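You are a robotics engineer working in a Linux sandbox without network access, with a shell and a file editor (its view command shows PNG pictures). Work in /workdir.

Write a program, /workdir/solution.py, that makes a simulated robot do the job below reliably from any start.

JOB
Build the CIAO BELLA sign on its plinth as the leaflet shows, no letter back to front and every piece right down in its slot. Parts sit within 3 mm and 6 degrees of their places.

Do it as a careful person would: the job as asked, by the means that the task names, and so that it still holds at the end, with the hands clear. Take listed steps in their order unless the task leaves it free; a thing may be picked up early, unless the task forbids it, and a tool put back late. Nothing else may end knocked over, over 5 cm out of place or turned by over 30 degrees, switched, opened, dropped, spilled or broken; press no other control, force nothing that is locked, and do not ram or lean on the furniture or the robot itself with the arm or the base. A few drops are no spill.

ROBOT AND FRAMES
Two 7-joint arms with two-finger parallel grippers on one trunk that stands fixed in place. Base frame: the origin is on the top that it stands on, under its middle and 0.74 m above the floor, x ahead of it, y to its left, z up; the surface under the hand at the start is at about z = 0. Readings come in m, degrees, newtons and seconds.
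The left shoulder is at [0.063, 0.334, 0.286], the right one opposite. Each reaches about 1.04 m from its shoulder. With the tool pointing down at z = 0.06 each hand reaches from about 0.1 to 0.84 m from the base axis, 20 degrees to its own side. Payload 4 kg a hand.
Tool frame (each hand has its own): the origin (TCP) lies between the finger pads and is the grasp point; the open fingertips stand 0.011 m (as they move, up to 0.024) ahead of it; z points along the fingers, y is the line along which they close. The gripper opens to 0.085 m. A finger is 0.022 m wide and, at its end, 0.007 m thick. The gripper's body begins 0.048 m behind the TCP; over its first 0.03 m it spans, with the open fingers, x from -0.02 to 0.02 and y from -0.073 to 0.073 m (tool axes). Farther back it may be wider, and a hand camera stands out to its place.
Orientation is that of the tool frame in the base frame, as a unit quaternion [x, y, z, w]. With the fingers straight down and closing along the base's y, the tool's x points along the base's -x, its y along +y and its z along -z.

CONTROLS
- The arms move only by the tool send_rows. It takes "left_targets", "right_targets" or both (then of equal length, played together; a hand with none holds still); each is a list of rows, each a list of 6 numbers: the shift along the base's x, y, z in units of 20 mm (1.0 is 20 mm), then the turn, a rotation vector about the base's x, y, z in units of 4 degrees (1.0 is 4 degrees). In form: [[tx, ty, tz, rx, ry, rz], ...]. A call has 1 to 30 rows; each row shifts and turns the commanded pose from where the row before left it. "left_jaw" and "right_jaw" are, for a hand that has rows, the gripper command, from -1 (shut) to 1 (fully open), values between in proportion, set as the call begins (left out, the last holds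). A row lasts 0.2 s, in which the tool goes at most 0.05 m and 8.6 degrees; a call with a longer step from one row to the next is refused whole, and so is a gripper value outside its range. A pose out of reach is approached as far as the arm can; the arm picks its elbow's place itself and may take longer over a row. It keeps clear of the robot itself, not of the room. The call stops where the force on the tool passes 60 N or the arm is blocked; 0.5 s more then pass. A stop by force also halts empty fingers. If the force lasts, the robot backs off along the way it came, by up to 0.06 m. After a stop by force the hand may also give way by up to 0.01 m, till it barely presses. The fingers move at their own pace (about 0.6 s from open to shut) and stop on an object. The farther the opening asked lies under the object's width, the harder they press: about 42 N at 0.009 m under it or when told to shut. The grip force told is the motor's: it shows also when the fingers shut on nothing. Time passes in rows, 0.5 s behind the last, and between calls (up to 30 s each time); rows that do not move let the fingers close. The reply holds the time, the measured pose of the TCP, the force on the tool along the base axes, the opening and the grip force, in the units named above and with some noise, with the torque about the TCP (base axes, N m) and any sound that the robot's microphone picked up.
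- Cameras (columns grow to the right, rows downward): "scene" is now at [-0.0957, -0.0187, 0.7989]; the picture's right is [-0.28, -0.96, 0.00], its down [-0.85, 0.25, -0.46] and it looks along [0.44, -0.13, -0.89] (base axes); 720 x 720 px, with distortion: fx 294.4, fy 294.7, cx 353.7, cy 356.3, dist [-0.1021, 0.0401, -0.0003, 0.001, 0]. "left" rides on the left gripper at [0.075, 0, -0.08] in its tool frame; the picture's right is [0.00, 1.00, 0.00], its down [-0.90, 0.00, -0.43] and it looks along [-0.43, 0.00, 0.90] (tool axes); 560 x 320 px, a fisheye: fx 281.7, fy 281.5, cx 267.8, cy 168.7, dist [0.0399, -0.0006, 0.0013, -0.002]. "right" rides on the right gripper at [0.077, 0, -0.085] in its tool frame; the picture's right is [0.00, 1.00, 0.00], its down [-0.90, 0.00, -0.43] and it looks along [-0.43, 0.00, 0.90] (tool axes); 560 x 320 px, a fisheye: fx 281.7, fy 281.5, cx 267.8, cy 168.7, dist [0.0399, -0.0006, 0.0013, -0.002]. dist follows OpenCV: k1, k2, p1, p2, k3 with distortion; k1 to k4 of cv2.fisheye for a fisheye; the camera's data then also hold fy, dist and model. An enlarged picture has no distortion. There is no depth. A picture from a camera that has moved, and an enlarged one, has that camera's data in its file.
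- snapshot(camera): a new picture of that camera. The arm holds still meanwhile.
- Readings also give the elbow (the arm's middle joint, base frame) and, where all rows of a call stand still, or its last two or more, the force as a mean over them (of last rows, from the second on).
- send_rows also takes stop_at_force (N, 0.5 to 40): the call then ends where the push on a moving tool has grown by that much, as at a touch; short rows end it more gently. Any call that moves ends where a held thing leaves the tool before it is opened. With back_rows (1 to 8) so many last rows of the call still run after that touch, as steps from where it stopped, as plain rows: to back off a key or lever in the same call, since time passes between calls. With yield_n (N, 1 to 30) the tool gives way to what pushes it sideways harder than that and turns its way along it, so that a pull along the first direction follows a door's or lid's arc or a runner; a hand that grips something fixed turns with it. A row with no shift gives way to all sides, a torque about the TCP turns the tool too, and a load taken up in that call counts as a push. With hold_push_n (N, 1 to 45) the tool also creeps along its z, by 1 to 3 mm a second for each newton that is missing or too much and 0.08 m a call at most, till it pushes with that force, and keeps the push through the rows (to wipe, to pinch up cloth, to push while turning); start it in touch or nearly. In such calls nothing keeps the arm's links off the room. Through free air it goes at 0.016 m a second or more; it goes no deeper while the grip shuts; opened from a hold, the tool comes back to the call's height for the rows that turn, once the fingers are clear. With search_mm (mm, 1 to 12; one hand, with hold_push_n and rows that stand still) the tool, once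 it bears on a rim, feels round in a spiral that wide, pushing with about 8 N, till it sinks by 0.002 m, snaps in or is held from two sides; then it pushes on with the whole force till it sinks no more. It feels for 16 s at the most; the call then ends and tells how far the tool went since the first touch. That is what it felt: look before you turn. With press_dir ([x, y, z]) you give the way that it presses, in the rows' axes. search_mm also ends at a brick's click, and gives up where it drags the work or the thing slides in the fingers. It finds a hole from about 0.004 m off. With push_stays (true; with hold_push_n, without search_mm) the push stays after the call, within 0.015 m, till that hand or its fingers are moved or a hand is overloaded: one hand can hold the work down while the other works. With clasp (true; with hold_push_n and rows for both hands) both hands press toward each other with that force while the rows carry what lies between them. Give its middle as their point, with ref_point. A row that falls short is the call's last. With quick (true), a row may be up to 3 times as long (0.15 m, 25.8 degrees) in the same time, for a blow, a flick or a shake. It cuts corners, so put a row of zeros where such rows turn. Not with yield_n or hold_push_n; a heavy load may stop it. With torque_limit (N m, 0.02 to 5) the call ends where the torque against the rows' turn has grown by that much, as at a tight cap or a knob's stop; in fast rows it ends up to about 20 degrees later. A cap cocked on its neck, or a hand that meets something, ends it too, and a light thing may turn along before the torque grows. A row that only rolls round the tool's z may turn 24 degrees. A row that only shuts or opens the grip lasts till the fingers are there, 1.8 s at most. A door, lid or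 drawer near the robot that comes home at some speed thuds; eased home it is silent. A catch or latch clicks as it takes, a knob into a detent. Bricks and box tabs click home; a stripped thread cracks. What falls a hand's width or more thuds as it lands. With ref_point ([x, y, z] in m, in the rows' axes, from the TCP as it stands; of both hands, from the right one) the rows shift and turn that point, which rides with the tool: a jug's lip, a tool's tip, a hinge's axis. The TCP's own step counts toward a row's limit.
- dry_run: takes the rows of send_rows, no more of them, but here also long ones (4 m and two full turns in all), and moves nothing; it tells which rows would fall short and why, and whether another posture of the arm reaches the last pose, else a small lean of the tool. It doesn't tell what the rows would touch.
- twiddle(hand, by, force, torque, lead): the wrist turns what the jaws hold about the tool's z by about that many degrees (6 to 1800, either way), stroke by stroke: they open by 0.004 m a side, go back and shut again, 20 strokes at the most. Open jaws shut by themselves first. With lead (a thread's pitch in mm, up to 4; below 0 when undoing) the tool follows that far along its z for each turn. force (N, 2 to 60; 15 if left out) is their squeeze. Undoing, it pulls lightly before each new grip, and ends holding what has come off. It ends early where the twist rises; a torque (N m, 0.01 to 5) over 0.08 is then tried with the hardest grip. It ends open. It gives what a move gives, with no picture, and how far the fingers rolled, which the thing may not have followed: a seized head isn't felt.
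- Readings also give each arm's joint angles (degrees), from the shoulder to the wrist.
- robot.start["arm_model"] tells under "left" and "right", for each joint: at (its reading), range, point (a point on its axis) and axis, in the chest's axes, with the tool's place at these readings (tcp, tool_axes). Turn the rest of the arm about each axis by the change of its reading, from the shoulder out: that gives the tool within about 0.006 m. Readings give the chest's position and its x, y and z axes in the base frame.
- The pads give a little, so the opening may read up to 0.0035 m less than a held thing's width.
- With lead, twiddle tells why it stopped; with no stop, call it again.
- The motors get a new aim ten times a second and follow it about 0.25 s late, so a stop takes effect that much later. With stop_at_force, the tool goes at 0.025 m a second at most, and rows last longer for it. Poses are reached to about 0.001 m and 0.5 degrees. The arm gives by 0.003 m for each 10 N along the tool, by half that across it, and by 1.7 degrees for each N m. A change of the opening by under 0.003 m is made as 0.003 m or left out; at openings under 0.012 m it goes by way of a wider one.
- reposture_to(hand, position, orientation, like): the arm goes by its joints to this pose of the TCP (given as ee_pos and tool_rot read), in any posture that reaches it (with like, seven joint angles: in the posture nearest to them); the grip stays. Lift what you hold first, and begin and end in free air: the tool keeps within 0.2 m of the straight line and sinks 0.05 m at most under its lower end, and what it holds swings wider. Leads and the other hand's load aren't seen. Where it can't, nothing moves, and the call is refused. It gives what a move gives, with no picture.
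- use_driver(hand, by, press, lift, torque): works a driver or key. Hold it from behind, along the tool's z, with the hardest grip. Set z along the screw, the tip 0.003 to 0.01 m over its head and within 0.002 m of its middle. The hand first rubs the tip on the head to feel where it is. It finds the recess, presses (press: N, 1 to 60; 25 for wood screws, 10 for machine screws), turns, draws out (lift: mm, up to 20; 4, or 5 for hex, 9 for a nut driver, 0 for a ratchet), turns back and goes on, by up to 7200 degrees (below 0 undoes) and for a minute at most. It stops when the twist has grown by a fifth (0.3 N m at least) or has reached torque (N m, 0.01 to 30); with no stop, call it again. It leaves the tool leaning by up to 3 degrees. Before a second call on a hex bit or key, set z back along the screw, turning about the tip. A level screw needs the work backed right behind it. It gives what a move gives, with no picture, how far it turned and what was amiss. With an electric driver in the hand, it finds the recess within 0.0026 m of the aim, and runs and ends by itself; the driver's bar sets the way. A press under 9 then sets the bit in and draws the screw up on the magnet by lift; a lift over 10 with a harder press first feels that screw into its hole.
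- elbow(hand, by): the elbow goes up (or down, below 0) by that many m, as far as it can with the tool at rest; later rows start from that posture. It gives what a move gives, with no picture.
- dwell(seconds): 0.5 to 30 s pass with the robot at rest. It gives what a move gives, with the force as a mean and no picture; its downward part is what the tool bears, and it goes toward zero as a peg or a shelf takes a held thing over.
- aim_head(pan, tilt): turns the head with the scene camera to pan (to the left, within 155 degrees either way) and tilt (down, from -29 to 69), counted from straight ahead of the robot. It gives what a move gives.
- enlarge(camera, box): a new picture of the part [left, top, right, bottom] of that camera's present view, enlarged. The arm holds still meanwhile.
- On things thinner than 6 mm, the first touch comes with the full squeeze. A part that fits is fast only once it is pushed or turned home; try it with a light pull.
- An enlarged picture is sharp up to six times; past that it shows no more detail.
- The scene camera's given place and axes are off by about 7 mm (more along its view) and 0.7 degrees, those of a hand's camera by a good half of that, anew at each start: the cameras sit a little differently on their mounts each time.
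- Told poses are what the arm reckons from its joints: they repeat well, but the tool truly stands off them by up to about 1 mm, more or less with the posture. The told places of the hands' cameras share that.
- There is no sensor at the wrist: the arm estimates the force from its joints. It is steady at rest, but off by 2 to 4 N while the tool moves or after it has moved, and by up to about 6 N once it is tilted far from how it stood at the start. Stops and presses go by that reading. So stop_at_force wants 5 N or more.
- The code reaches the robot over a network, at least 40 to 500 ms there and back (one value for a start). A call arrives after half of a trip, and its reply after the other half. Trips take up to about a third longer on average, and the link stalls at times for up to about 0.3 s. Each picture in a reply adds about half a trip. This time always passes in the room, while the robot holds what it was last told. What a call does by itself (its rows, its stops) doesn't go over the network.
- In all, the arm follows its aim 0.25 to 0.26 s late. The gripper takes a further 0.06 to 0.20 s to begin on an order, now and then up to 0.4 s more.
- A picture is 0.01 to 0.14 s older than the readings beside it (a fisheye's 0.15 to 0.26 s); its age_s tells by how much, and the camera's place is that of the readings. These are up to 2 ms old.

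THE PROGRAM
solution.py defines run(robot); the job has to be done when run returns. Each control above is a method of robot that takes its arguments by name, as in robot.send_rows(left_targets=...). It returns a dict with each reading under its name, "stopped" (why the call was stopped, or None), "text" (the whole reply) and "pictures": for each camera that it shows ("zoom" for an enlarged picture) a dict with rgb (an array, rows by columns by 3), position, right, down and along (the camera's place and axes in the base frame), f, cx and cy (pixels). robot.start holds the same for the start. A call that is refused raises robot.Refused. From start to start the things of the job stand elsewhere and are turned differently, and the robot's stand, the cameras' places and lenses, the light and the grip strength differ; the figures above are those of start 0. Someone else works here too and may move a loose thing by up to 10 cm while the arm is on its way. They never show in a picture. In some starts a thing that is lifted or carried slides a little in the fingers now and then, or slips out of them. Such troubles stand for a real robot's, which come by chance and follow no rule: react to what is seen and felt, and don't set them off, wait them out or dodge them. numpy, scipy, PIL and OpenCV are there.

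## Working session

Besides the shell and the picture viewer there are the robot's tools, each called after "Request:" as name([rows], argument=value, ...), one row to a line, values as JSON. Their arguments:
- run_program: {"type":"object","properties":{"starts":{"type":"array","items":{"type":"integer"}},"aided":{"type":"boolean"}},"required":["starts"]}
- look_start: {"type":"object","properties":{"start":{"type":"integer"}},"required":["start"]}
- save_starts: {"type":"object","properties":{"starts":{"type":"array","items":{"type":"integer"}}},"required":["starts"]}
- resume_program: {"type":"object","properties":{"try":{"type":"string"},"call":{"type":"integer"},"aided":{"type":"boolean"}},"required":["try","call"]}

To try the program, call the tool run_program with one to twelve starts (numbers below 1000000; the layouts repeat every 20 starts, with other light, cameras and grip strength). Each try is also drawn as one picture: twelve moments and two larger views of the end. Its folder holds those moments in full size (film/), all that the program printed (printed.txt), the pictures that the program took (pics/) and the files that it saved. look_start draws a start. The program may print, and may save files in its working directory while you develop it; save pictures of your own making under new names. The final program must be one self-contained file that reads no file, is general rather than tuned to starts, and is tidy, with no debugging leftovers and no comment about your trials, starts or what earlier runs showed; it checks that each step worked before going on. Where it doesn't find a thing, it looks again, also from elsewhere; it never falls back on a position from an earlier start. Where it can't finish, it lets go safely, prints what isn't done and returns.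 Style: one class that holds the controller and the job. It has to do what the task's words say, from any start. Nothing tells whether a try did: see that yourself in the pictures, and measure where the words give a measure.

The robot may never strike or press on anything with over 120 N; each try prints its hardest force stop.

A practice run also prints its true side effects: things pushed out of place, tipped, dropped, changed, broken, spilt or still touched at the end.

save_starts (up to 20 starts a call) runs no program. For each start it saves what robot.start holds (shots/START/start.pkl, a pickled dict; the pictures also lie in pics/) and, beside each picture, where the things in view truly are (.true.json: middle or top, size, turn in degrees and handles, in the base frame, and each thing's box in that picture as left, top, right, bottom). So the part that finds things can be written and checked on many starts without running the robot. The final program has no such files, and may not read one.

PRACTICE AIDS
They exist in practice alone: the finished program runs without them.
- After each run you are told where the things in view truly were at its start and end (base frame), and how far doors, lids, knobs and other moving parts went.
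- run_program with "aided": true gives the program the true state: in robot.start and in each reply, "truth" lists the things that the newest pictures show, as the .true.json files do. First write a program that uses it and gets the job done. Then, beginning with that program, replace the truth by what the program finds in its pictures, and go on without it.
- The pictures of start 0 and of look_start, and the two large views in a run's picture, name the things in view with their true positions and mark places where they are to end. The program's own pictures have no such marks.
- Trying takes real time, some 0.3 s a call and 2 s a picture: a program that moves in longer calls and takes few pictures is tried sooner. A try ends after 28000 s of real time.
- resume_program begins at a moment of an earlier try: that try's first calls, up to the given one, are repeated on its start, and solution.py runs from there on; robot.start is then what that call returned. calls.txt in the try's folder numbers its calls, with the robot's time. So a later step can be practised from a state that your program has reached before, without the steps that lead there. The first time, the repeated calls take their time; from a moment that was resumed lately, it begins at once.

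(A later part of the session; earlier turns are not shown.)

```bash
cd /workdir; cat src/c_vision.py
```

```text
    # Pictures.

    def look(self, camera, points=None):
        """An undistorted picture that just takes in some points, or all that a camera sees."""
        lens = self.lens[camera]
        size = np.array(lens["rgb"].shape[1::-1])
        middle = half = size / 2
        if points is not None:
            pixels = self.raw_pixels(camera, points)
            half = np.minimum(max(np.ptp(pixels, axis=0).max(), size[0] / 6), size) / 2
            middle = np.clip((pixels.min(axis=0) + pixels.max(axis=0)) / 2, half, size - half)
        corners = [int(value) for value in (*middle - half, *middle + half)]
        picture = self.robot.enlarge(camera=camera, box=corners)["pictures"]["zoom"]
        if camera == "scene":
            lens = lens | {key: picture[key] for key in ("position", "right", "down", "along")}
            self.lens[camera] = lens
        rgb = cv2.GaussianBlur(picture["rgb"].astype(np.float32), (0, 0), 0.8)
        return SimpleNamespace(
            camera=camera, told=told_pose(picture), error=estimate(IDENTITY, error(0.5, 0.1)),
            f=picture["f"], centre=np.array([picture["cx"], picture["cy"]]), rgb=rgb,
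            grey=grown((rgb.min(axis=2) > 0.7 * rgb.max(axis=2) - 6).astype(np.uint8), 1),
            solids=self.robot_solids(camera))

    def turn_head(self, pan):
        """Aims the scene camera down at the table, and takes a picture to learn where it is."""
        if pan != self.pan:
            self.robot.aim_head(pan=pan, tilt=HEAD_TILT)
            self.pan = pan
            self.look("scene")

    def raw_pixels(self, camera, points):
        """About where a camera's own, distorted picture shows some points."""
        lens = self.lens[camera]
        told = self.tool(camera) @ self.camera_mount[camera] if camera in HANDS else told_pose(lens)
        local = moved(inv(told @ self.camera_error[camera].pose), points)
        angle = np.arctan2(norm(local[:, :2], axis=1, keepdims=True), local[:, 2:]).clip(0, 1.1)
        off_axis = angle if lens["model"] == "fisheye" else np.tan(angle)
        off_axis *= 1 + lens["dist"][0] * off_axis ** 2 + lens["dist"][1] * off_axis ** 4
        return unit(local[:, :2]) * off_axis * lens["f"] + (lens["cx"], lens["cy"])

    def robot_solids(self, camera):
        """What of the robot may stand in a camera's way."""
        solids = self.trunk_solids()
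        for hand in HANDS:
            gripper = hand_solids(self.opening(hand))[:-5 if hand == camera else None]
            solids += self.arm_solids(hand, self.joints(hand)) + placed(self.tool(hand), gripper)
        margin = 0.5 * MM if camera in HANDS else 2.5 * MM
        return [(pose, half, radius + margin) for pose, half, radius in solids]

    def eye(self, view):
        """The pose of the camera that took a picture, as far as it is known."""
        return view.told @ self.camera_error[view.camera].pose @ view.error.pose

    def project(self, view, points):
        return to_pixels(view, moved(inv(self.eye(view)), points))

    def in_frame(self, view, points):
        pixels = self.project(view, points)
        return np.all((pixels > 3) & (pixels < len(view.rgb) - 4), axis=1)

    def at_height(self, view, pixels, height):
        """The points at a height that pixels show."""
        eye = self.eye(view)
        rays = to_rays(view, pixels) @ eye[:3, :3].T
        return eye[:3, 3] + rays * (height - eye[2, 3]) / np.minimum(rays[..., 2:], -1e-3)

    def in_sight(self, view, points, pieces=()):
        """Which points are in a picture, behind neither the robot, the plinth, the leaflet nor
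        one of the given pieces. The robot has no colour, so it is not where the picture has."""
        seen, eye = self.in_frame(view, points), self.eye(view)[:3, 3]
        columns, rows = self.project(view, points).clip(0, len(view.rgb) - 1).round().astype(int).T
        grey = seen & (view.grey[rows, columns] > 0)
        seen[grey] = ~hidden(view.solids, points[grey], eye)
        things = [(pose, half, -0.001) for pose, half, _ in self.thing_solids(pieces)]
        return seen & ~hidden(things, points, eye) if things else seen

    # Fitting poses to the edges in pictures.

    def visible_edges(self, view, thing, every):
        """The edge points of a thing that a picture should show, and which are on its outline."""
        edges = subset(thing.model.edges, np.s_[::every])
        sight = unit(moved(inv(thing.pose), self.eye(view)[:3, 3]) - edges.point)
        first, second = (dot(normal, sight) > 0 for normal in (edges.first, edges.second))
        keep = (first != second) | (first & edges.crease)
        keep &= np.abs(dot(edges.along, sight)) < 0.96
        if thing.model.relief is not None:
            march = edges.point[:, None] + sight[:, None] * np.arange(1.5, 70, 1.5)[:, None] * MM
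            keep &= ~inside(thing.model.relief, march).any(axis=1)
        keep[keep] = self.in_sight(view, moved(thing.pose, edges.point[keep]), self.others(thing))
        return subset(SimpleNamespace(**vars(edges), outline=first != second), keep)

    def match_edges(self, view, thing, reach, every=1):
        """Seeks every so many edge points of a thing across their edge, within a reach (m). A
        point that is found gets the plane through the camera and the edge as seen."""
        edges = self.visible_edges(view, thing, every)
        if len(edges.point) == 0:
            return SimpleNamespace(point=NO_POINTS, plane=NO_POINTS, found=edges.outline, pixel=0)
        to_camera = inv(self.eye(view)) @ thing.pose
        pixels, ahead, away = (to_pixels(view, moved(to_camera, edges.point + 1e-4 * step))
                               for step in (0, edges.along, edges.away))
        along = unit(ahead - pixels)
        across = along[:, ::-1] * (1, -1)
        across *= np.where(dot(across, away - pixels) < 0, -1, 1)[:, None]
        pixel = np.median(moved(to_camera, edges.point)[:, 2]) / view.f
        stride = max(0.5, reach / pixel / 24)
        margin = int(np.ceil(2 / stride)) + 1
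        count = int(max(reach / pixel, 2) / stride) + margin
        track = pixels[:, None] + across[:, None] * np.arange(-count, count + 1)[:, None] * stride
        profiles = sum(sampled(view.rgb, track + side * along[:, None]) / 3
                       for side in (-1.5, 0, 1.5))
        offset, found = edge_offsets(profiles, margin, thing.colour, edges.outline)
        seen = pixels + across * offset[:, None] * stride
        plane = unit(np.cross(to_rays(view, seen), to_rays(view, seen + along)))
        lit = found | (profiles[:, count - margin].max(axis=1) > np.mean(DIM))
        return SimpleNamespace(point=edges.point[lit], plane=plane[lit], found=found[lit],
                               pixel=pixel)

    def all_matches(self, view, thing, reach):
        """The matched edges of a thing. The pieces in the plinth's slots count as part of it."""
        yield self.match_edges(view, thing, reach)
        if thing is self.plinth:
            for piece in self.seated():
                match = self.match_edges(view, piece, reach, every=5)
                match.point = moved(slot_pose(*piece.slot), match.point)
                yield match

    def edge_equations(self, view, thing, match, free, tolerance):
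        """How far matched edge points are off, and how that changes with the free estimates.
        Points that are off by much more than the tolerance count for little."""
        to_camera = inv(self.eye(view)) @ thing.pose
        own, plane = match.point[match.found], match.plane[match.found]
        seen, normal = moved(to_camera, own), plane @ to_camera[:3, :3]
        miss, noise = dot(seen, plane), np.hypot(0.7 * match.pixel, 0.4 * MM)
        weight = 1 / noise / (1 + (miss / max(tolerance, 0.7 * noise)) ** 2)
        by_thing = np.hstack([normal, np.cross(own, normal)])
        by_camera = -np.hstack([plane, np.cross(seen, plane)])
        slopes = [by_thing * (item is thing)
                  + by_camera * (item is view.error or item is self.camera_error[view.camera])
                  for item in free]
        return np.hstack(slopes) * weight[:, None], miss * weight

    def fit(self, views, things, free, reaches):
        """Corrects the free estimates till the things lie on their edges in the pictures.
        The reaches (mm) say how far the edges are sought, round after round."""
        for reach in np.array(reaches) * MM:
            self.carry_along()
            sightings = [(view, thing, match) for view, thing in product(views, things)
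                         for match in self.all_matches(view, thing, reach)]
            for tolerance in reach * np.array([0.8, 0.4, 0.25]):
                strays = [item.weight @ to_twist(inv(item.prior) @ item.pose) for item in free]
                equations = [(block_diag(*(item.weight for item in free)), np.concatenate(strays))]
                equations += [self.edge_equations(*seen, free, tolerance) for seen in sightings]
                slopes, misses = map(np.concatenate, zip(*equations))
                steps = np.linalg.solve(slopes.T @ slopes, -slopes.T @ misses)
                for item, step in zip(free, steps.reshape(-1, 6)):
                    item.pose = item.pose @ from_twist(step)
        self.carry_along()

    def agreement(self, view, thing):
        """The share of a thing's visible edge points that lie on an edge in a picture."""
        close = []
        for match in self.all_matches(view, thing, 1.2 * MM):
            miss = dot(moved(inv(self.eye(view)) @ thing.pose, match.point), match.plane)
            close.extend(match.found & (np.abs(miss) < 0.5 * MM + 0.5 * match.pixel))
        return sum(close) / max(len(close), 25)

    # Finding the table, the plinth, the leaflet and the holders.

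    def from_above(self, view, image, xs, ys, height):
        """An image laid out over the points of a level grid, with NaN where they are hidden."""
        grid = np.stack(np.broadcast_arrays(xs[:, None], ys, height), axis=-1)
        coarse = grid[1::3, 1::3]
        seen = self.in_sight(view, coarse.reshape(-1, 3)).reshape(coarse.shape[:2])
        seen = cv2.resize(seen.astype(np.uint8), grid.shape[1::-1], interpolation=cv2.INTER_NEAREST)
        return np.where(seen, sampled(image, self.project(view, grid), np.nan), np.nan)

    def best_place(self, view, pairs, low, high, headings, cell, taken=()):
        """The pose on the table, between two corners, at which the first point of each pair looks
        whiter than the second, and the share of pairs for which it does."""
        pad = int(norm(pairs[..., :2], axis=-1).max() / cell) + 2
        counts = (np.subtract(high, low) / cell).astype(int) + 1
        xs, ys = (start + np.arange(-pad, count + pad) * cell for start, count in zip(low, counts))
        whiteness = np.log(view.rgb.min(axis=2) + 10)
        heights = pairs[..., 2].round(4)
        layers = {z: self.from_above(view, whiteness, xs, ys, z + 0.0005)
                  for z in np.unique(heights)}
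        places = np.stack(np.broadcast_arrays(xs[pad:-pad, None], ys[pad:-pad], 0), axis=-1)
        vacant = np.all([norm(places - pose[:3, 3], axis=2) > 0.125 for pose in taken], axis=0)
        results = []
        for angle in headings:
            score = np.zeros(counts, np.float32)
            cells = np.rint(moved(turn("z", angle), pairs)[..., :2] / cell).astype(int) + pad
            for pair, levels in zip(cells, heights):
                white, dark = (layers[z][i:i + counts[0], j:j + counts[1]]
                               for (i, j), z in zip(pair, levels))
                score += cv2.patchNaNs(white - dark, 0).clip(-0.2, 0.4)
            score = cv2.GaussianBlur(score, (0, 0), 0.8) * vacant / 0.4 / len(pairs)
            best = np.unravel_index(np.argmax(score), counts)
            results.append((shift(*places[best]) @ turn("z", angle), score[best]))
        return max(results, key=lambda result: result[1])

    def anywhere(self, view, pairs, headings, cell, taken=()):
        low, high = (0.05, self.table.right + 0.05), (self.table.far - 0.1, self.table.left - 0.05)
        return self.best_place(view, pairs, low, high, headings, cell, taken)

    def find_table(self, view):
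        """Finds how far the wooden top reaches ahead and to either side."""
        xs, ys = np.arange(0.1, 1.1, 0.01), np.arange(-1.2, 1.2, 0.01)
        wood = self.from_above(view, colour_share(view.rgb, "wood"), xs, ys, 0.001)

        def first_bare(rows, places):
            bare = np.nansum(rows, axis=1) < 0.15 * np.sum(np.isfinite(rows), axis=1)
            runs = np.flatnonzero(np.convolve(bare, np.ones(4), "valid") == 4)
            return places[runs[0] if len(runs) else -1]

        left, right = (first_bare(wood[5:50].T[side], ys[side])
                       for side in (np.s_[120:], np.s_[120::-1]))
        far = first_bare(wood[:, (ys > right) & (ys < left)], xs)
        require(far > 0.4 and left - right > 0.6, "the table is not in sight")
        self.table = SimpleNamespace(far=far, left=left, right=right)

    def find_plinth(self, view):
        """Seeks the plinth all over the table. Returns a close picture of it."""
        before, self.plinth = self.plinth, None
        plinth = SimpleNamespace(model=plinth_model(), colour="white")
        pose, score = self.anywhere(view, plinth.model.pairs, np.arange(-136, -43, 2), 0.003)
        self.plinth = plinth if score > 0.3 else before
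        require(self.plinth is plinth, "the plinth is not in sight")
        expect(plinth, estimate(pose, error((10, 10, 1), (0.2, 0.2, 3))))
        self.fit([view], [plinth], [plinth], (10, 6, 4))
        close = self.plinth_view()
        self.fit([close], [plinth], [plinth], (6, 4, 3, 2))
        return close

    def plinth_view(self):
        corners = 1.15 * skin(self.plinth.model.solids, 1)
        return self.look("scene", moved(self.plinth.pose, corners))

    def shows_plinth(self, view):
        """Whether the plinth is about where a picture shows it, which is then shifted to suit."""
        expect(view.error, estimate(IDENTITY, error(2, 0.1)))
        self.fit([view], [self.plinth], [view.error], (4, 3, 2))
        return self.agreement(view, self.plinth) > FAIR_AGREEMENT

    def seat(self, slot):
        return self.plinth.pose @ slot_pose(*slot)

    def seated(self):
        return [piece for piece in self.pieces if piece.slot]

    def carry_along(self):
        """Keeps the pieces that are in their slots with the plinth."""
        for piece in self.seated():
            piece.pose = self.seat(piece.slot)

    def find_leaflet(self, view):
        self.leaflet = None
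        pose, score = self.anywhere(view, leaflet_pairs(), np.arange(-130, -49, 2), 0.004)
        self.leaflet = pose if score > 0.15 else None

    def find_holders(self, view):
        """Finds the holders that a picture shows. One that it does not show stays where it was."""
        coloured, found = SimpleNamespace(**vars(view)), []
        coloured.rgb = np.where(view.grey[..., None], np.nan, view.rgb)
        for _ in range(2):
            pose, score = self.anywhere(coloured, holder_pairs(), range(0, 180, 4), 0.004, found)
            if score > 0.38:
                found.append(pose)
        unseen = [old for old in self.holders if all(apart(old, new)[0] > 0.12 for new in found)]
        self.holders = (found + unseen)[:2]

    def support(self, point):
        """The height of the surface under a point."""
        solids = self.holder_solids() + placed(self.plinth.pose, self.plinth.model.solids)
        return max([0] + [pose[2, 3] + half[2] for pose, half, _ in solids
                          if np.all(np.abs(moved(inv(pose), point)[:2]) < half[:2])])

    # Recognising a piece.

    def window(self, view, spot, colour, pixel, ignore=None):
        """The part of a picture round a spot, at a given size of pixel (m): where it plainly shows
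        whether a piece of a colour is there, and where it shows one. Known pieces are left out."""
        size, eye = int(0.18 / pixel), self.eye(view)
        local = moved(inv(eye), spot)
        part = SimpleNamespace(f=local[2] / pixel, centre=size / 2 - local[:2] / pixel, size=size,
                               into=inv(eye))
        rays = to_rays(part, np.stack(np.meshgrid(*[np.arange(size)] * 2), axis=-1))
        rgb = sampled(view.rgb, to_pixels(view, rays))
        coarse = raised(moved(eye, rays[2::4, 2::4] * local[2]), eye[:3, 3], spot[2])
        seen = self.in_sight(view, coarse.reshape(-1, 3)).reshape(coarse.shape[:2]).astype(np.uint8)
        blocked = 1 - cv2.resize(seen, (size, size), interpolation=cv2.INTER_NEAREST)
        for other in set(PIECE_COLOURS) - {colour}:
            blocked |= grown((colour_share(rgb, other) > 0.5).astype(np.uint8), 1)
        for piece in self.others(ignore):
            if norm(piece.pose[:3, 3] - spot) < 0.25:
                blocked |= grown(silhouette(piece.model, part.into @ piece.pose, part, size), 1)
        part.colour = colour_share(rgb, colour) * (1 - blocked)
        otherwise = ramp(rgb.max(axis=2), *DIM) * (1 - colour_share(rgb, colour, gloss=1.35))
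        part.open = (part.colour + otherwise * (1 - blocked)).astype(np.float32)
        return part

    def misfit(self, view, piece):
        """The pixels that speak against a piece being where it is thought to be, as a share of
        those that it should cover, and how much of it is in sight."""
        part = self.window(view, middle_of(piece), piece.colour, 0.7 * MM, piece)
        shape = silhouette(piece.model, part.into @ piece.pose, part, part.size)
        hull = cv2.fillConvexPoly(np.zeros_like(shape), cv2.convexHull(cv2.findNonZero(shape)), 1)
        lacking = np.sum((1 - grown(1 - shape, 1)) * (part.open - part.colour))
        spilt = np.sum((grown(hull, 5) - grown(shape, 1)) * part.colour)
        shown = np.sum(shape * part.open)
        return (lacking + spilt) / (shown + 1), shown / shape.sum()

    def judge(self, views, piece):
        """Notes how much some pictures speak against a piece, and how much of it they show."""
        misfits, shown = np.transpose([self.misfit(view, piece) for view in views])
        doubts = misfits + [0.5 * (1 - self.agreement(view, piece)) for view in views]
        piece.doubt, piece.shown = np.average(doubts, weights=shown + 1e-6), shown.max()

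    def refit(self, views, piece, guesses, benefit=0.03):
        """Fits a piece from one guess after another till it clearly suits some pictures, and
        keeps the best fit. The first guess has some benefit of the doubt."""
        results = []
        for guess in guesses:
            expect(piece, guess)
            self.fit(views, [piece], [piece], (6, 4, 3, 2, 1.2))
            self.judge(views, piece)
            results.append((piece.doubt + benefit * bool(results), SimpleNamespace(**vars(piece))))
            if piece.doubt < CLEAR_DOUBT:
                break
        expect(piece, min(results, key=lambda result: result[0])[1])

    def matches(self, view, spot, kind, stances):
        """Slides silhouettes over the picture round a spot. Yields a score and a pose for each
        stance, which gives a piece's turn and height."""
        colour, shape = kind.split()
        model, border = self.models[shape], 24
        part, pixel = self.window(view, spot, colour, 1.5 * MM), self.project(view, spot)
        for stance in stances:
            middle = moved(stance, model.middle)
            pose = shift(*self.at_height(view, pixel, middle[2]) - middle) @ stance
            drawn = silhouette(model, part.into @ pose, part, part.size)
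            drawn = drawn[border:-border, border:-border].astype(np.float32)
            score = (cv2.matchTemplate(part.colour, 2.5 * drawn - grown(drawn, 3) / 2, cv2.TM_CCORR)
                     - cv2.matchTemplate(part.open, drawn, cv2.TM_CCORR))
            _, best, _, place = cv2.minMaxLoc(score)
            there = pixel + (np.array(place) - border) * view.f / part.f
            yield best, shift(*self.at_height(view, there, middle[2]) - middle) @ stance

    def stances(self, model, spot, attitude):
        """The turns and heights at which a piece may be found at a spot."""
        ground, round_trip = self.support(spot), 180 if model.symmetric else 360
        if attitude == "upright":
            return [shift(z=max(TAB, ground)) @ turn("z", angle)
                    for angle in range(0, round_trip, 15)]
        stances, step = model.stances, 15
        if attitude == "leaning":
            angles, step = product(range(-70, 71, 20), range(0, 360, 20)), 20
            stances = [turn("x", tilt) @ turn("y", roll) for tilt, roll in angles]
        return [rested(model, turn("z", angle) @ stance, ground)
                for stance, angle in product(stances, range(0, round_trip, step))]

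    def recognise(self, view, spot, kinds, attitude):
        """The pieces in an attitude that a patch of colour might be, fitted to a picture."""
        starts, spread, handicap = ATTITUDES[attitude]
        candidates = []
        for kind in kinds:
            colour, shape = kind.split()
            model, taken = self.models[shape], []
            matches = self.matches(view, spot, kind, self.stances(model, spot, attitude))
            for score, pose in sorted(matches, key=lambda match: -match[0]):
                if len(taken) < starts and all(turned(model, pose, other) > 35 for other in taken):
                    taken.append(pose)
                    candidates.append((score, pose, SimpleNamespace(
                        kind=kind, colour=colour, model=model, slot=None, views=[view])))
        candidates.sort(key=lambda candidate: -candidate[0])
        for score, pose, piece in candidates[:starts + 4]:
            if score > 0.55 * candidates[0][0]:
                self.refit([view], piece, [on_ground(piece.model, pose, error(*spread))])
                piece.doubt += handicap
                yield piece
```

```bash
cd /workdir; cat src/d_search.py src/e_plan.py
```

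```text
    # Taking stock.

    def forget(self, piece):
        self.pieces = self.others(piece)

    def lose(self, piece, how):
        """Gives up on what is known of a piece, and on the step in hand."""
        self.forget(piece)
        self.lost_at = middle_of(piece)
        raise RuntimeError(f"the {piece.kind} {how}")

    def loose(self, kind):
        return [piece for piece in self.pieces
                if piece.kind == kind and piece.sure and piece.slot is None]

    def missing(self):
        return KINDS - Counter(piece.kind for piece in self.pieces if piece.sure)

    def is_filled(self, slot):
        return any(piece.slot == slot for piece in self.pieces)

    def is_seated(self, piece, slot, tolerance=0.0045):
        seat = self.seat(slot)
        return apart(seat, piece.pose)[0] < tolerance and turned(piece.model, seat, piece.pose) < 5

    def patches(self, view):
        """The (colour, spot) of patches on the table that no known piece accounts for."""
        size, eye = len(view.rgb), self.eye(view)
        unexplained = np.ones((size, size), np.uint8)
        for piece in self.pieces:
            depth = moved(inv(eye), piece.pose[:3, 3])[2]
            if depth > 0.08:
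                shape = silhouette(piece.model, inv(eye) @ piece.pose, view, size)
                unexplained[grown(shape, int(4 * MM * view.f / depth) + 2) > 0] = 0
        for colour in PIECE_COLOURS:
            mask = unexplained * (colour_share(view.rgb, colour) > 0.6)
            _, labels, stats, _ = cv2.connectedComponentsWithStats(mask)
            areas = stats[:, cv2.CC_STAT_AREA]
            thickness = cv2.distanceTransform(mask, cv2.DIST_L2, 3)
            for label in np.flatnonzero(areas[1:] > 15) + 1:
                core = np.unravel_index(np.argmax(thickness * (labels == label)), mask.shape)
                for height in np.linspace(0.13, 0.03, 11):
                    spot = self.at_height(view, np.flip(core), height)
                    if height < self.support(spot) + 0.035:
                        break
                pixel = moved(inv(eye), spot)[2] / view.f
                if (areas[label] * pixel ** 2 > 150 * MM ** 2 and thickness[core] * pixel > 3.5 * MM
                        and pixel < 4 * MM and -0.12 < spot[0] < self.table.far
                        and self.table.right < spot[1] < self.table.left
                        and self.in_sight(view, spot[None])[0]):
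                    yield colour, spot

    def loose_guesses(self, piece):
        """Estimates of a loose piece: resting squarely if it seems to, as it was thought to be,
        and nearer and farther in a picture that it was found in, which tells little of depth."""
        pose = piece.pose
        guesses = [(pose, error(6, 8))]
        if lean(pose) < 3:
            standing = squared(pose, max(TAB, self.support(pose[:3, 3])))
            guesses.insert(0, (standing, error((6, 6, 0.3), (0.2, 0.2, 6))))
        elif is_level(piece):
            guesses.insert(0, (pose, error((6, 6, 1), (0.5, 0.5, 6))))
        for view, depth in product(piece.views[:1], (8, -8, 16, -16, 24, -24)):
            sight = unit(middle_of(piece) - self.eye(view)[:3, 3])
            guesses.append((shift(*depth * MM * sight) @ pose, error(6, 8)))
        return [on_ground(piece.model, *guess) for guess in guesses]

    def candidates(self, view, spot, colour):
        """The pieces that a patch of colour might be, the likeliest first. One that is thought to
        stand elsewhere may have been moved here."""
        found, unseated = [], KINDS - Counter(piece.kind for piece in self.seated())
        for attitude in ATTITUDES:
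            kinds = unseated if attitude == "upright" else self.missing()
            if all(piece.doubt > CLEAR_DOUBT for piece in found):
                found += self.recognise(
                    view, spot, [kind for kind in kinds if kind.startswith(colour)], attitude)
        return sorted(found, key=lambda piece: piece.doubt)

    def adopt(self, candidates, views):
        """Adds the likeliest of some candidates. It is sure if no other piece or pose suits the
        pictures nearly as well, and a leaning one only when it has been seen from two sides."""
        best, *rest = sorted(candidates, key=lambda piece: piece.doubt)
        best.rivals = [piece for piece in rest if piece.kind != best.kind
                       or turned(best.model, piece.pose, best.pose) > 25][:2]
        best.sure = (best.doubt < min([SURE_DOUBT] + [piece.doubt - 0.07 for piece in best.rivals])
                     and best.shown > 0.6 and (is_level(best) or len(views) > 1))
        best.views = [] if best.sure and is_level(best) else views
        if best.sure and self.loose(best.kind) and not self.missing()[best.kind]:
            self.forget(self.loose(best.kind)[0])
        for kind, slot in LEAFLET_ORDER:
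            if best.sure and kind == best.kind and self.is_seated(best, slot):
                best.slot = slot
        self.pieces.append(best)

    def reconsider(self, view, piece):
        """Fits old and new candidates for a piece in doubt to a new picture and the earlier ones,
        and adopts one if it suits them."""
        views = [view, *piece.views[:2]]
        fresh = self.candidates(view, middle_of(piece), piece.colour)
        candidates = [piece, *piece.rivals, *fresh[:4]]
        for candidate in candidates:
            self.refit(views, candidate, self.loose_guesses(candidate))
        if min(candidate.doubt for candidate in candidates) < SURE_DOUBT:
            self.adopt(candidates, views)

    def scan(self, wide):
        """Takes a closer look at whatever is new in a wide picture."""
        self.find_holders(wide)
        tried, close = [], None
        for _ in range(2 * len(LEAFLET_ORDER)):
            fresh = ((colour, spot) for colour, spot in self.patches(wide)
                     if all(norm(spot - other) > 0.025 for other in tried))
            colour, spot = next(fresh, (None, None))
            if colour is None:
                return
            tried.append(spot)
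            if close is None or not self.in_frame(close, ball(spot, 0.05)).all():
                close = self.look(wide.camera, ball(spot, 0.11))
            if candidates := self.candidates(close, spot, colour):
                self.adopt(candidates, [close])

    def vantages(self, points, azimuths, earlier):
        """Camera poses that look at some points from about the given sides, but not as earlier
        pictures do. Those with the freest view come first."""
        target = points.mean(axis=0)
        blocking = self.trunk_solids() + self.thing_solids(self.seated())
        taken = [unit(target - self.eye(view)[:3, 3]) for view in earlier]
        options = []
        for azimuth, aside, elevation, distance in product(
                azimuths, (0, 25, -25, 50, -50), (55, 68, 40, 80), (0.24, 0.33)):
            camera = (shift(*target) @ turn("z", azimuth + aside - 90) @ turn("x", 90 + elevation)
                      @ shift(z=-distance))
            covered = hidden(blocking, points, camera[:3, 3]).mean()
            if covered < 0.7 and all(camera[:3, 2] @ sight < 0.92 for sight in taken):
                options.append((int(8 * covered), camera))
        return [camera for _, camera in sorted(options, key=lambda option: option[0])]

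    def go_and_see(self, hands, points, azimuths, earlier=()):
        """Brings a hand's camera to where it sees some points. Returns the hand, or None."""
        obstacles = {hand: self.obstacles(hand) for hand in hands}

        def goals():
            for camera, hand in product(self.vantages(points, azimuths, earlier), hands):
                pose = camera @ inv(self.camera_mount[hand])
                joints = self.posture(hand, pose)
                if (joints is not None
                        and self.clearance(hand, pose, FULL_OPENING, obstacles[hand]) > 0.02):
                    yield hand, joints

        return next((hand for hand, joints in islice(goals(), 10)
                     if self.send(hand, joints, FULL_OPENING)), None)

    def inspect(self, points, azimuths, piece=None):
        """Looks round some points with a hand, afresh at all that is in doubt there, such as the
        given piece. Returns the picture, or None."""
        target = points.mean(axis=0)
        hand = self.go_and_see(HANDS if target[1] > 0 else HANDS[::-1], points, azimuths,
                               piece.views if piece else ())
        self.pieces = [other for other in self.others(piece)
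                       if other.sure or norm(middle_of(other) - target) > 0.08]
        if hand is None:
            return None
        view = self.look(hand, ball(target, 0.16))
        if piece:
            self.reconsider(view, piece)
        self.scan(view)
        return view

    def overview(self):
        table = self.table
        return self.look("scene", list(product((0, table.far), (table.left, table.right), [0])))

    def survey(self):
        """Looks over the table with the scene camera while both arms are out of the way. Returns
        a close picture of the plinth."""
        require(all([self.rest(hand) for hand in HANDS]), "an arm could not get out of the way")
        if self.table is None:
            self.find_table(self.look("scene"))
        self.wide = self.overview()
        close = self.plinth and self.plinth_view()
        if not (close and self.shows_plinth(close)):
            close = self.find_plinth(self.wide)
        self.find_leaflet(self.wide)
        return close

    def check_seated(self, view, piece):
        """Counts a piece as loose if a picture shows that it is not right down in its slot."""
        self.judge([view], piece)
        if piece.doubt > CLEAR_DOUBT and piece.shown > 0.5:
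            slot, piece.slot = piece.slot, None
            self.refit([view], piece, raised_guesses(piece.pose))
            if piece.doubt > LOST_DOUBT:
                self.forget(piece)
            elif self.is_seated(piece, slot, 0.003):
                piece.slot = slot

    def take_stock(self):
        """Checks what has been built, and finds what has moved or is new."""
        close = self.survey()
        if self.agreement(close, self.plinth) > FAIR_AGREEMENT:
            for piece in self.seated():
                self.check_seated(close, piece)
        for piece in self.pieces:
            if self.in_sight(self.wide, middle_of(piece)[None])[0]:
                misfit, shown = self.misfit(self.wide, piece)
                if misfit > 0.5 and shown > 0.4:
                    self.forget(piece)
        self.scan(self.wide)

    def seek(self, kinds):
        """While a piece of some kinds lacks, the hands look at whatever is in doubt, and then
        into the places that no picture has shown."""
        def lacking(colour=""):
            return any(self.missing()[kind] for kind in kinds if kind.startswith(colour))

        def clear_up_doubts():
            for aside in (20, -35, 90):
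                for piece in self.pieces:
                    if (not piece.sure and lacking(piece.colour)
                            and any(piece is known for known in self.pieces)):
                        sides = heading(piece.pose @ turn("z", 90)) + aside + np.array([0, 180])
                        body = moved(shift(z=0.003) @ piece.pose, piece.model.hull[::10])
                        self.inspect(body, sides, piece)

        for hand in HANDS:
            if lacking():
                self.scan(self.look(hand))
        clear_up_doubts()
        behind = [(x, PLINTH_HALF[1] + 0.008, TAB) for x in np.linspace(-0.15, 0.15, 4)]
        unseen = np.vstack([self.spots(0.05, 0.02), moved(self.plinth.pose, behind)])
        unseen = np.vstack([self.lost_at, unseen[~self.in_sight(self.wide, unseen, self.pieces)]])
        while lacking() and len(unseen):
            target = np.r_[unseen[0, :2], self.support(unseen[0]) + 0.03]
            view = self.inspect(target[None], (180, 90, -90, 0))
            reach = norm((unseen - target)[:, :2], axis=1)
            unseen = unseen[np.argsort(reach)][np.sort(reach) > (0 if view else 0.06)]
            if view:
                unseen = unseen[~self.in_sight(view, unseen)]
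                clear_up_doubts()
        if not self.missing():
            self.pieces = [piece for piece in self.pieces if piece.sure]

    def spots(self, pitch, room):
        """Points just over the bare table that have some room round them."""
        xs = np.arange(-0.06, self.table.far, pitch)
        ys = np.arange(self.table.right + 0.02, self.table.left, pitch)
        spots = np.array(list(product(xs, ys, [TAB])))
        solids = self.thing_solids() + self.holder_solids() + self.trunk_solids()
        return spots[distances(stacked(solids), spots).min(axis=0) > room]

    # Learning how the cameras sit.

    def register(self, view):
        """Shifts a picture's own error so that it shows the plinth where that is thought to be."""
        plinth, self.plinth = self.plinth, None
        middle, guesses = plinth.pose[:2, 3], []
        for height in np.linspace(-0.024, 0.024, 7):
            pose, _ = self.best_place(
                view, plinth.model.pairs + (0, 0, height), middle - 0.04, middle + 0.04,
                heading(plinth.pose) + np.arange(-2, 3), 0.002)
            guess = SimpleNamespace(**vars(plinth))
            expect(guess, estimate(shift(z=height) @ pose, error(10, 1)))
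            self.fit([view], [guess], [guess], (4, 3, 2, 1.2, 1.2))
            guesses.append(guess)
        seen = max(guesses, key=lambda guess: self.agreement(view, guess))
        view.error.pose = inv(self.eye(view)) @ plinth.pose @ inv(seen.pose) @ self.eye(view)
        self.plinth = plinth
        return view

    def calibrate(self):
        """Corrects the cameras' poses by pictures of the plinth taken from several sides."""
        level = squared(self.plinth.pose)
        expect(self.plinth, estimate(level, error((15, 15, 0.5), (0.1, 0.1, 3))))
        views = [self.register(self.plinth_view())]
        for hand in HANDS:
            for x, azimuths in ((0.05, (-35, 35)), (-0.06, (-90, 90)), (0, (-145, 145))):
                target = moved(level, (x, 0, 0.1))
                if self.go_and_see([hand], target[None], np.add(azimuths, heading(level))):
                    views.append(self.register(self.look(hand, ball(target, 0.14))))
            self.rest(hand)
        again = self.plinth_view()
        again.error = views[0].error
        require(self.agreement(again, self.plinth) > 0.7, "the plinth has moved")
        views = [view for view in views if self.agreement(view, self.plinth) > 0.7]
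        require({view.camera for view in views} == set(self.camera_error),
                "a camera does not see the plinth")
        errors = [*self.camera_error.values(), *(view.error for view in views)]
        self.fit(views, [self.plinth], [self.plinth, *errors], (3, 2, 1.5, 1))

    # Choosing a grasp.

    def stroke_cost(self, hand, low, width, obstacles, spare=SPARE):
        """What it costs to grip or let go at a pose and rise from it: little where gaps and joints
        have room to spare, and without bound where they have none."""
        if lean(low) < 180 - TOOL_LEAN:
            return np.inf
        poses = [backed(low, share * ARRIVAL) for share in (0, 0.25, 0.55, 1)]
        postures = [self.posture(hand, pose) for pose in poses]
        if any(joints is None for joints in postures):
            return np.inf
        gap = np.inf
        for pose, opening in [(low, width)] + [(pose, width + spare) for pose in poses]:
            gap = min(gap, self.clearance(hand, pose, opening, obstacles))
            if gap < gap_needed(width, spare):
                return np.inf
        play = np.delete(np.minimum(postures - JOINT_LOW, JOINT_HIGH - postures), 2, axis=1).min()
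        reach = norm((low[:3, 3] - self.arms[hand].shoulder)[:2])
        return 2 * ramp(gap, 0.008, 0.002) + 5 * ramp(gap, 0.002, -0.003) + ramp(play, 15, 0) + reach

    def holds(self, piece, options, grasps, spare=SPARE):
        """The ways in which a hand can hold a piece in one of some (cost, pose), cheapest first."""
        holds = []
        for hand in HANDS:
            obstacles = self.obstacles(hand, piece)
            for grasp, (cost, pose) in product(grasps, options):
                cost += self.stroke_cost(hand, pose @ grasp.pose, grasp.width, obstacles, spare)
                if cost < np.inf:
                    holds.append(hold_with(hand, grasp, pose, cost + grasp.cost, spare))
        return sorted(holds, key=lambda hold: hold.cost)

    def picks(self, piece, grasps, spare=SPARE):
        """The holds that take a piece from where it is; those cost more whose camera is kept
        from seeing it."""
        holds = self.holds(piece, [(0, piece.pose)], grasps, spare)
        body, things = moved(shift(z=0.003) @ piece.pose, piece.model.skin), self.thing_solids()
        for hold in holds:
            eye = backed(piece.pose @ hold.grasp.pose, APPROACH) @ self.camera_mount[hold.hand]
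            hold.cost += 4 * hidden(things, body, eye[:3, 3]).mean()
        return sorted(holds, key=lambda hold: hold.cost)

    def any_picks(self, piece):
        """The holds that take a piece in whatever way, with a tight fit if there are no others."""
        grasps = piece.model.grasps
        return self.picks(piece, grasps) or self.picks(piece, grasps, TIGHT_SPARE)

    def seats(self, piece, slot):
        """The (cost, pose) in which a piece reads properly in a slot, unless another lies there.
        A letter that looks the same from behind had better keep the face that it shows."""
        seat = self.seat(slot)
        strays = [solid for other in self.others(piece) if not other.slot
                  for solid in placed(other.pose, other.model.solids)]
        if strays and least_gap(stacked(strays), moved(seat, piece.model.skin)) < 0:
            return []
        if not piece.model.symmetric:
            return [(0, seat)]
        return [(facing_cost(piece, piece.pose, option), option)
                for option in (seat, seat @ turn("z", 180))]

    def open_spots(self, piece):
        """New places in plain view where a piece can be left, roomy and near ones first."""
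        spots = self.spots(0.04, 0.05)
        spots = spots[(spots[:, 0] > 0.13) & (spots[:, 1] > self.table.right + 0.1)
                      & (spots[:, 1] < self.table.left - 0.1)]
        solids = self.thing_solids(self.others(piece)) + self.holder_solids() + self.trunk_solids()
        spots = spots[~hidden(solids, spots, np.array(self.lens["scene"]["position"]))]
        room = distances(stacked(solids), spots).min(axis=0, initial=0.09)
        way = norm((spots - middle_of(piece))[:, :2], axis=1)
        cost = 0.06 * (way + norm(spots - (0.35, 0, 0), axis=1)) + 0.03 * (spots[:, 0] < 0.2) - room
        return [spots[i] for i in np.argsort(cost) if room[i] > 0.05 and way[i] > 0.04]

    def parkings(self, piece, picks, stances, onward=()):
        """Plans that put a piece down on the table with one of some holds, in one of some
        stances, and so that one of the onward holds can take it from there."""
        obstacles = {hand: self.obstacles(hand, piece) for hand in HANDS}

        def cheapest(holds, pose):
            upright = (hold for hold in holds if lean(pose @ hold.grasp.pose) > 180 - TOOL_LEAN)
            for hold in islice(upright, 12):
                cost = self.stroke_cost(hold.hand, pose @ hold.grasp.pose, hold.grasp.width,
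                                        obstacles[hold.hand])
                if cost < np.inf:
                    return hold.cost + cost, hold
            return np.inf, None

        plans = []
        for count, spot in enumerate(spread_out(self.open_spots(piece), 0.07)):
            if plans and count >= 4:
                break
            for stance, angle in product(stances, range(0, 360, 30)):
                pose = shift(*spot) @ turn("z", angle) @ stance @ shift(*-piece.model.middle)
                pose = rested(piece.model, pose)
                first, pick = cheapest(picks, pose)
                second, later = cheapest(onward, pose) if pick and onward else (0, pick)
                if later:
                    cost = 1.5 + first + second + facing_cost(piece, pose, later.pose)
                    plans.append(plan_for(piece, pick, pose, None, cost))
        return plans

    def drags(self, piece):
        """Plans that draw a piece over the ground to where it has more room, or topple it. Chance
        has a share in their cost, so that what has not worked is not done again and again."""
        things = stacked(self.thing_solids(self.others(piece)) + self.holder_solids()
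                         + self.trunk_solids())
        body = moved(shift(z=0.003) @ piece.pose, piece.model.hull[::3])
        gap = np.clip(least_gap(things, body), -0.006, 0) - 0.002
        holds = self.picks(piece, list(touches(piece)))
        obstacles = {hand: self.obstacles(hand, piece) for hand in HANDS}

        def has_room(step):
            x, y, _ = moved(step, middle_of(piece))
            return (x > 0 and self.table.right + 0.05 < y < self.table.left - 0.05
                    and least_gap(things, moved(step, body)) > gap)

        def can_follow(hold, step):
            tool = step @ piece.pose @ hold.grasp.pose
            return self.stroke_cost(hold.hand, tool, 0, obstacles[hold.hand]) < np.inf

        def merit(step):
            over = moved(step, middle_of(piece)) + (0, 0, 0.03)
            room = distances(things, over[None]).min(initial=0.11)
            return 30 * room - 12 * max(0.25 - over[0], 0) - norm(step[:3, 3])

        for angle in range(0, 360, 30):
            direction = turn("z", heading(self.plinth.pose) + angle)[:3, 0]
            toppling = abs(direction @ piece.pose[:3, 1])
            lengths = np.arange(0.02, 0.07 if toppling > 0.3 else 0.25, 0.02)
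            way = list(takewhile(has_room, (shift(*length * direction) for length in lengths)))
            options = []
            for hold in holds[:12] + holds[12::4]:
                steps = list(takewhile(partial(can_follow, hold), way))
                options += [(hold.cost - merit(step), hold, step) for step in steps]
                if len(steps) == len(way):
                    break
            if options:
                cost, hold, step = min(options, key=lambda option: option[0])
                cost -= toppling + self.chance.random()
                yield plan_for(piece, hold, step @ piece.pose, None, cost)

    def has_way(self, plan):
        """Whether a hand has a clear way to a piece, and on with it as planned."""
        hand, piece, grasp = plan.hand, plan.piece, plan.grasp
        obstacles, rest = self.obstacles(hand, piece), self.resting(hand)
        start, end = (backed(pose @ grasp.pose, ARRIVAL) for pose in (piece.pose, plan.pose))
        over = self.posture(hand, backed(piece.pose @ grasp.pose, APPROACH))
        return bool(
            over is not None
            and self.route(hand, self.forward(hand, rest)[0], rest, over, grasp.width + plan.spare,
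                           self.obstacles(hand))
            and self.route(hand, start, self.posture(hand, start), self.posture(hand, end),
                           grasp.width, obstacles, moved(inv(grasp.pose), piece.model.skin)))

    def best(self, plans):
        """The cheapest few of some plans that can be carried out."""
        cheap = sorted(plans, key=lambda plan: plan.cost)[:10]
        return list(islice(filter(self.has_way, cheap), 3))

    def plans(self, piece, slot):
        """Ways to get a piece into a slot. Where no one grasp does that well, it is stood on the
        table, or else laid where it can be stood up."""
        model = piece.model
        picks = self.picks(piece, model.face_grasps)
        puts = self.holds(piece, self.seats(piece, slot), model.face_grasps)
        plans = self.best(
            plan_for(piece, pick, put.pose, slot, pick.cost + put.cost - put.grasp.cost)
            for pick, put in product(picks, puts)
            if pick.hand == put.hand and pick.grasp is put.grasp)
        if puts and all(plan.cost > DETOUR_COST for plan in plans):
            picks = self.any_picks(piece)
            plans += self.best(self.parkings(piece, picks, [IDENTITY], puts))
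        if puts and not plans:
            righting = [hold_with(hand, grasp, IDENTITY, grasp.cost)
                        for grasp, hand in product(model.grasps, HANDS)
                        if lean(grasp.pose) > 180 - TOOL_LEAN]
            fallen = [stance for stance in model.stances if lean(stance) > 60]
            plans = self.best(self.parkings(piece, picks, fallen, righting))
        return plans

    def clearings(self, kind, slot):
        """Plans for when there are no others: they take away the loose pieces that are next to a
        slot or to the stuck pieces meant for it, and lastly drag those themselves."""
        model = self.loose(kind)[0].model
        stuck = [piece for piece in self.loose(kind)
                 if lean(piece.pose) > 10 or not self.picks(piece, model.face_grasps)]
        places = stacked([solid for pose in [self.seat(slot)] + [piece.pose for piece in stuck]
                          for solid in placed(pose, model.solids)])
        near = [piece for piece in self.pieces
                if piece.sure and not piece.slot and piece.kind != kind
                and distances(places, moved(piece.pose, piece.model.skin)).min() < 0.04]
        for piece in near:
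            picks = self.any_picks(piece)
            yield from self.best(self.parkings(piece, picks, [IDENTITY])
                                 or self.parkings(piece, picks, piece.model.stances))
        stuck += [piece for piece in near if lean(piece.pose) > 10]
        yield from self.best(plan for piece in stuck for plan in self.drags(piece))
```

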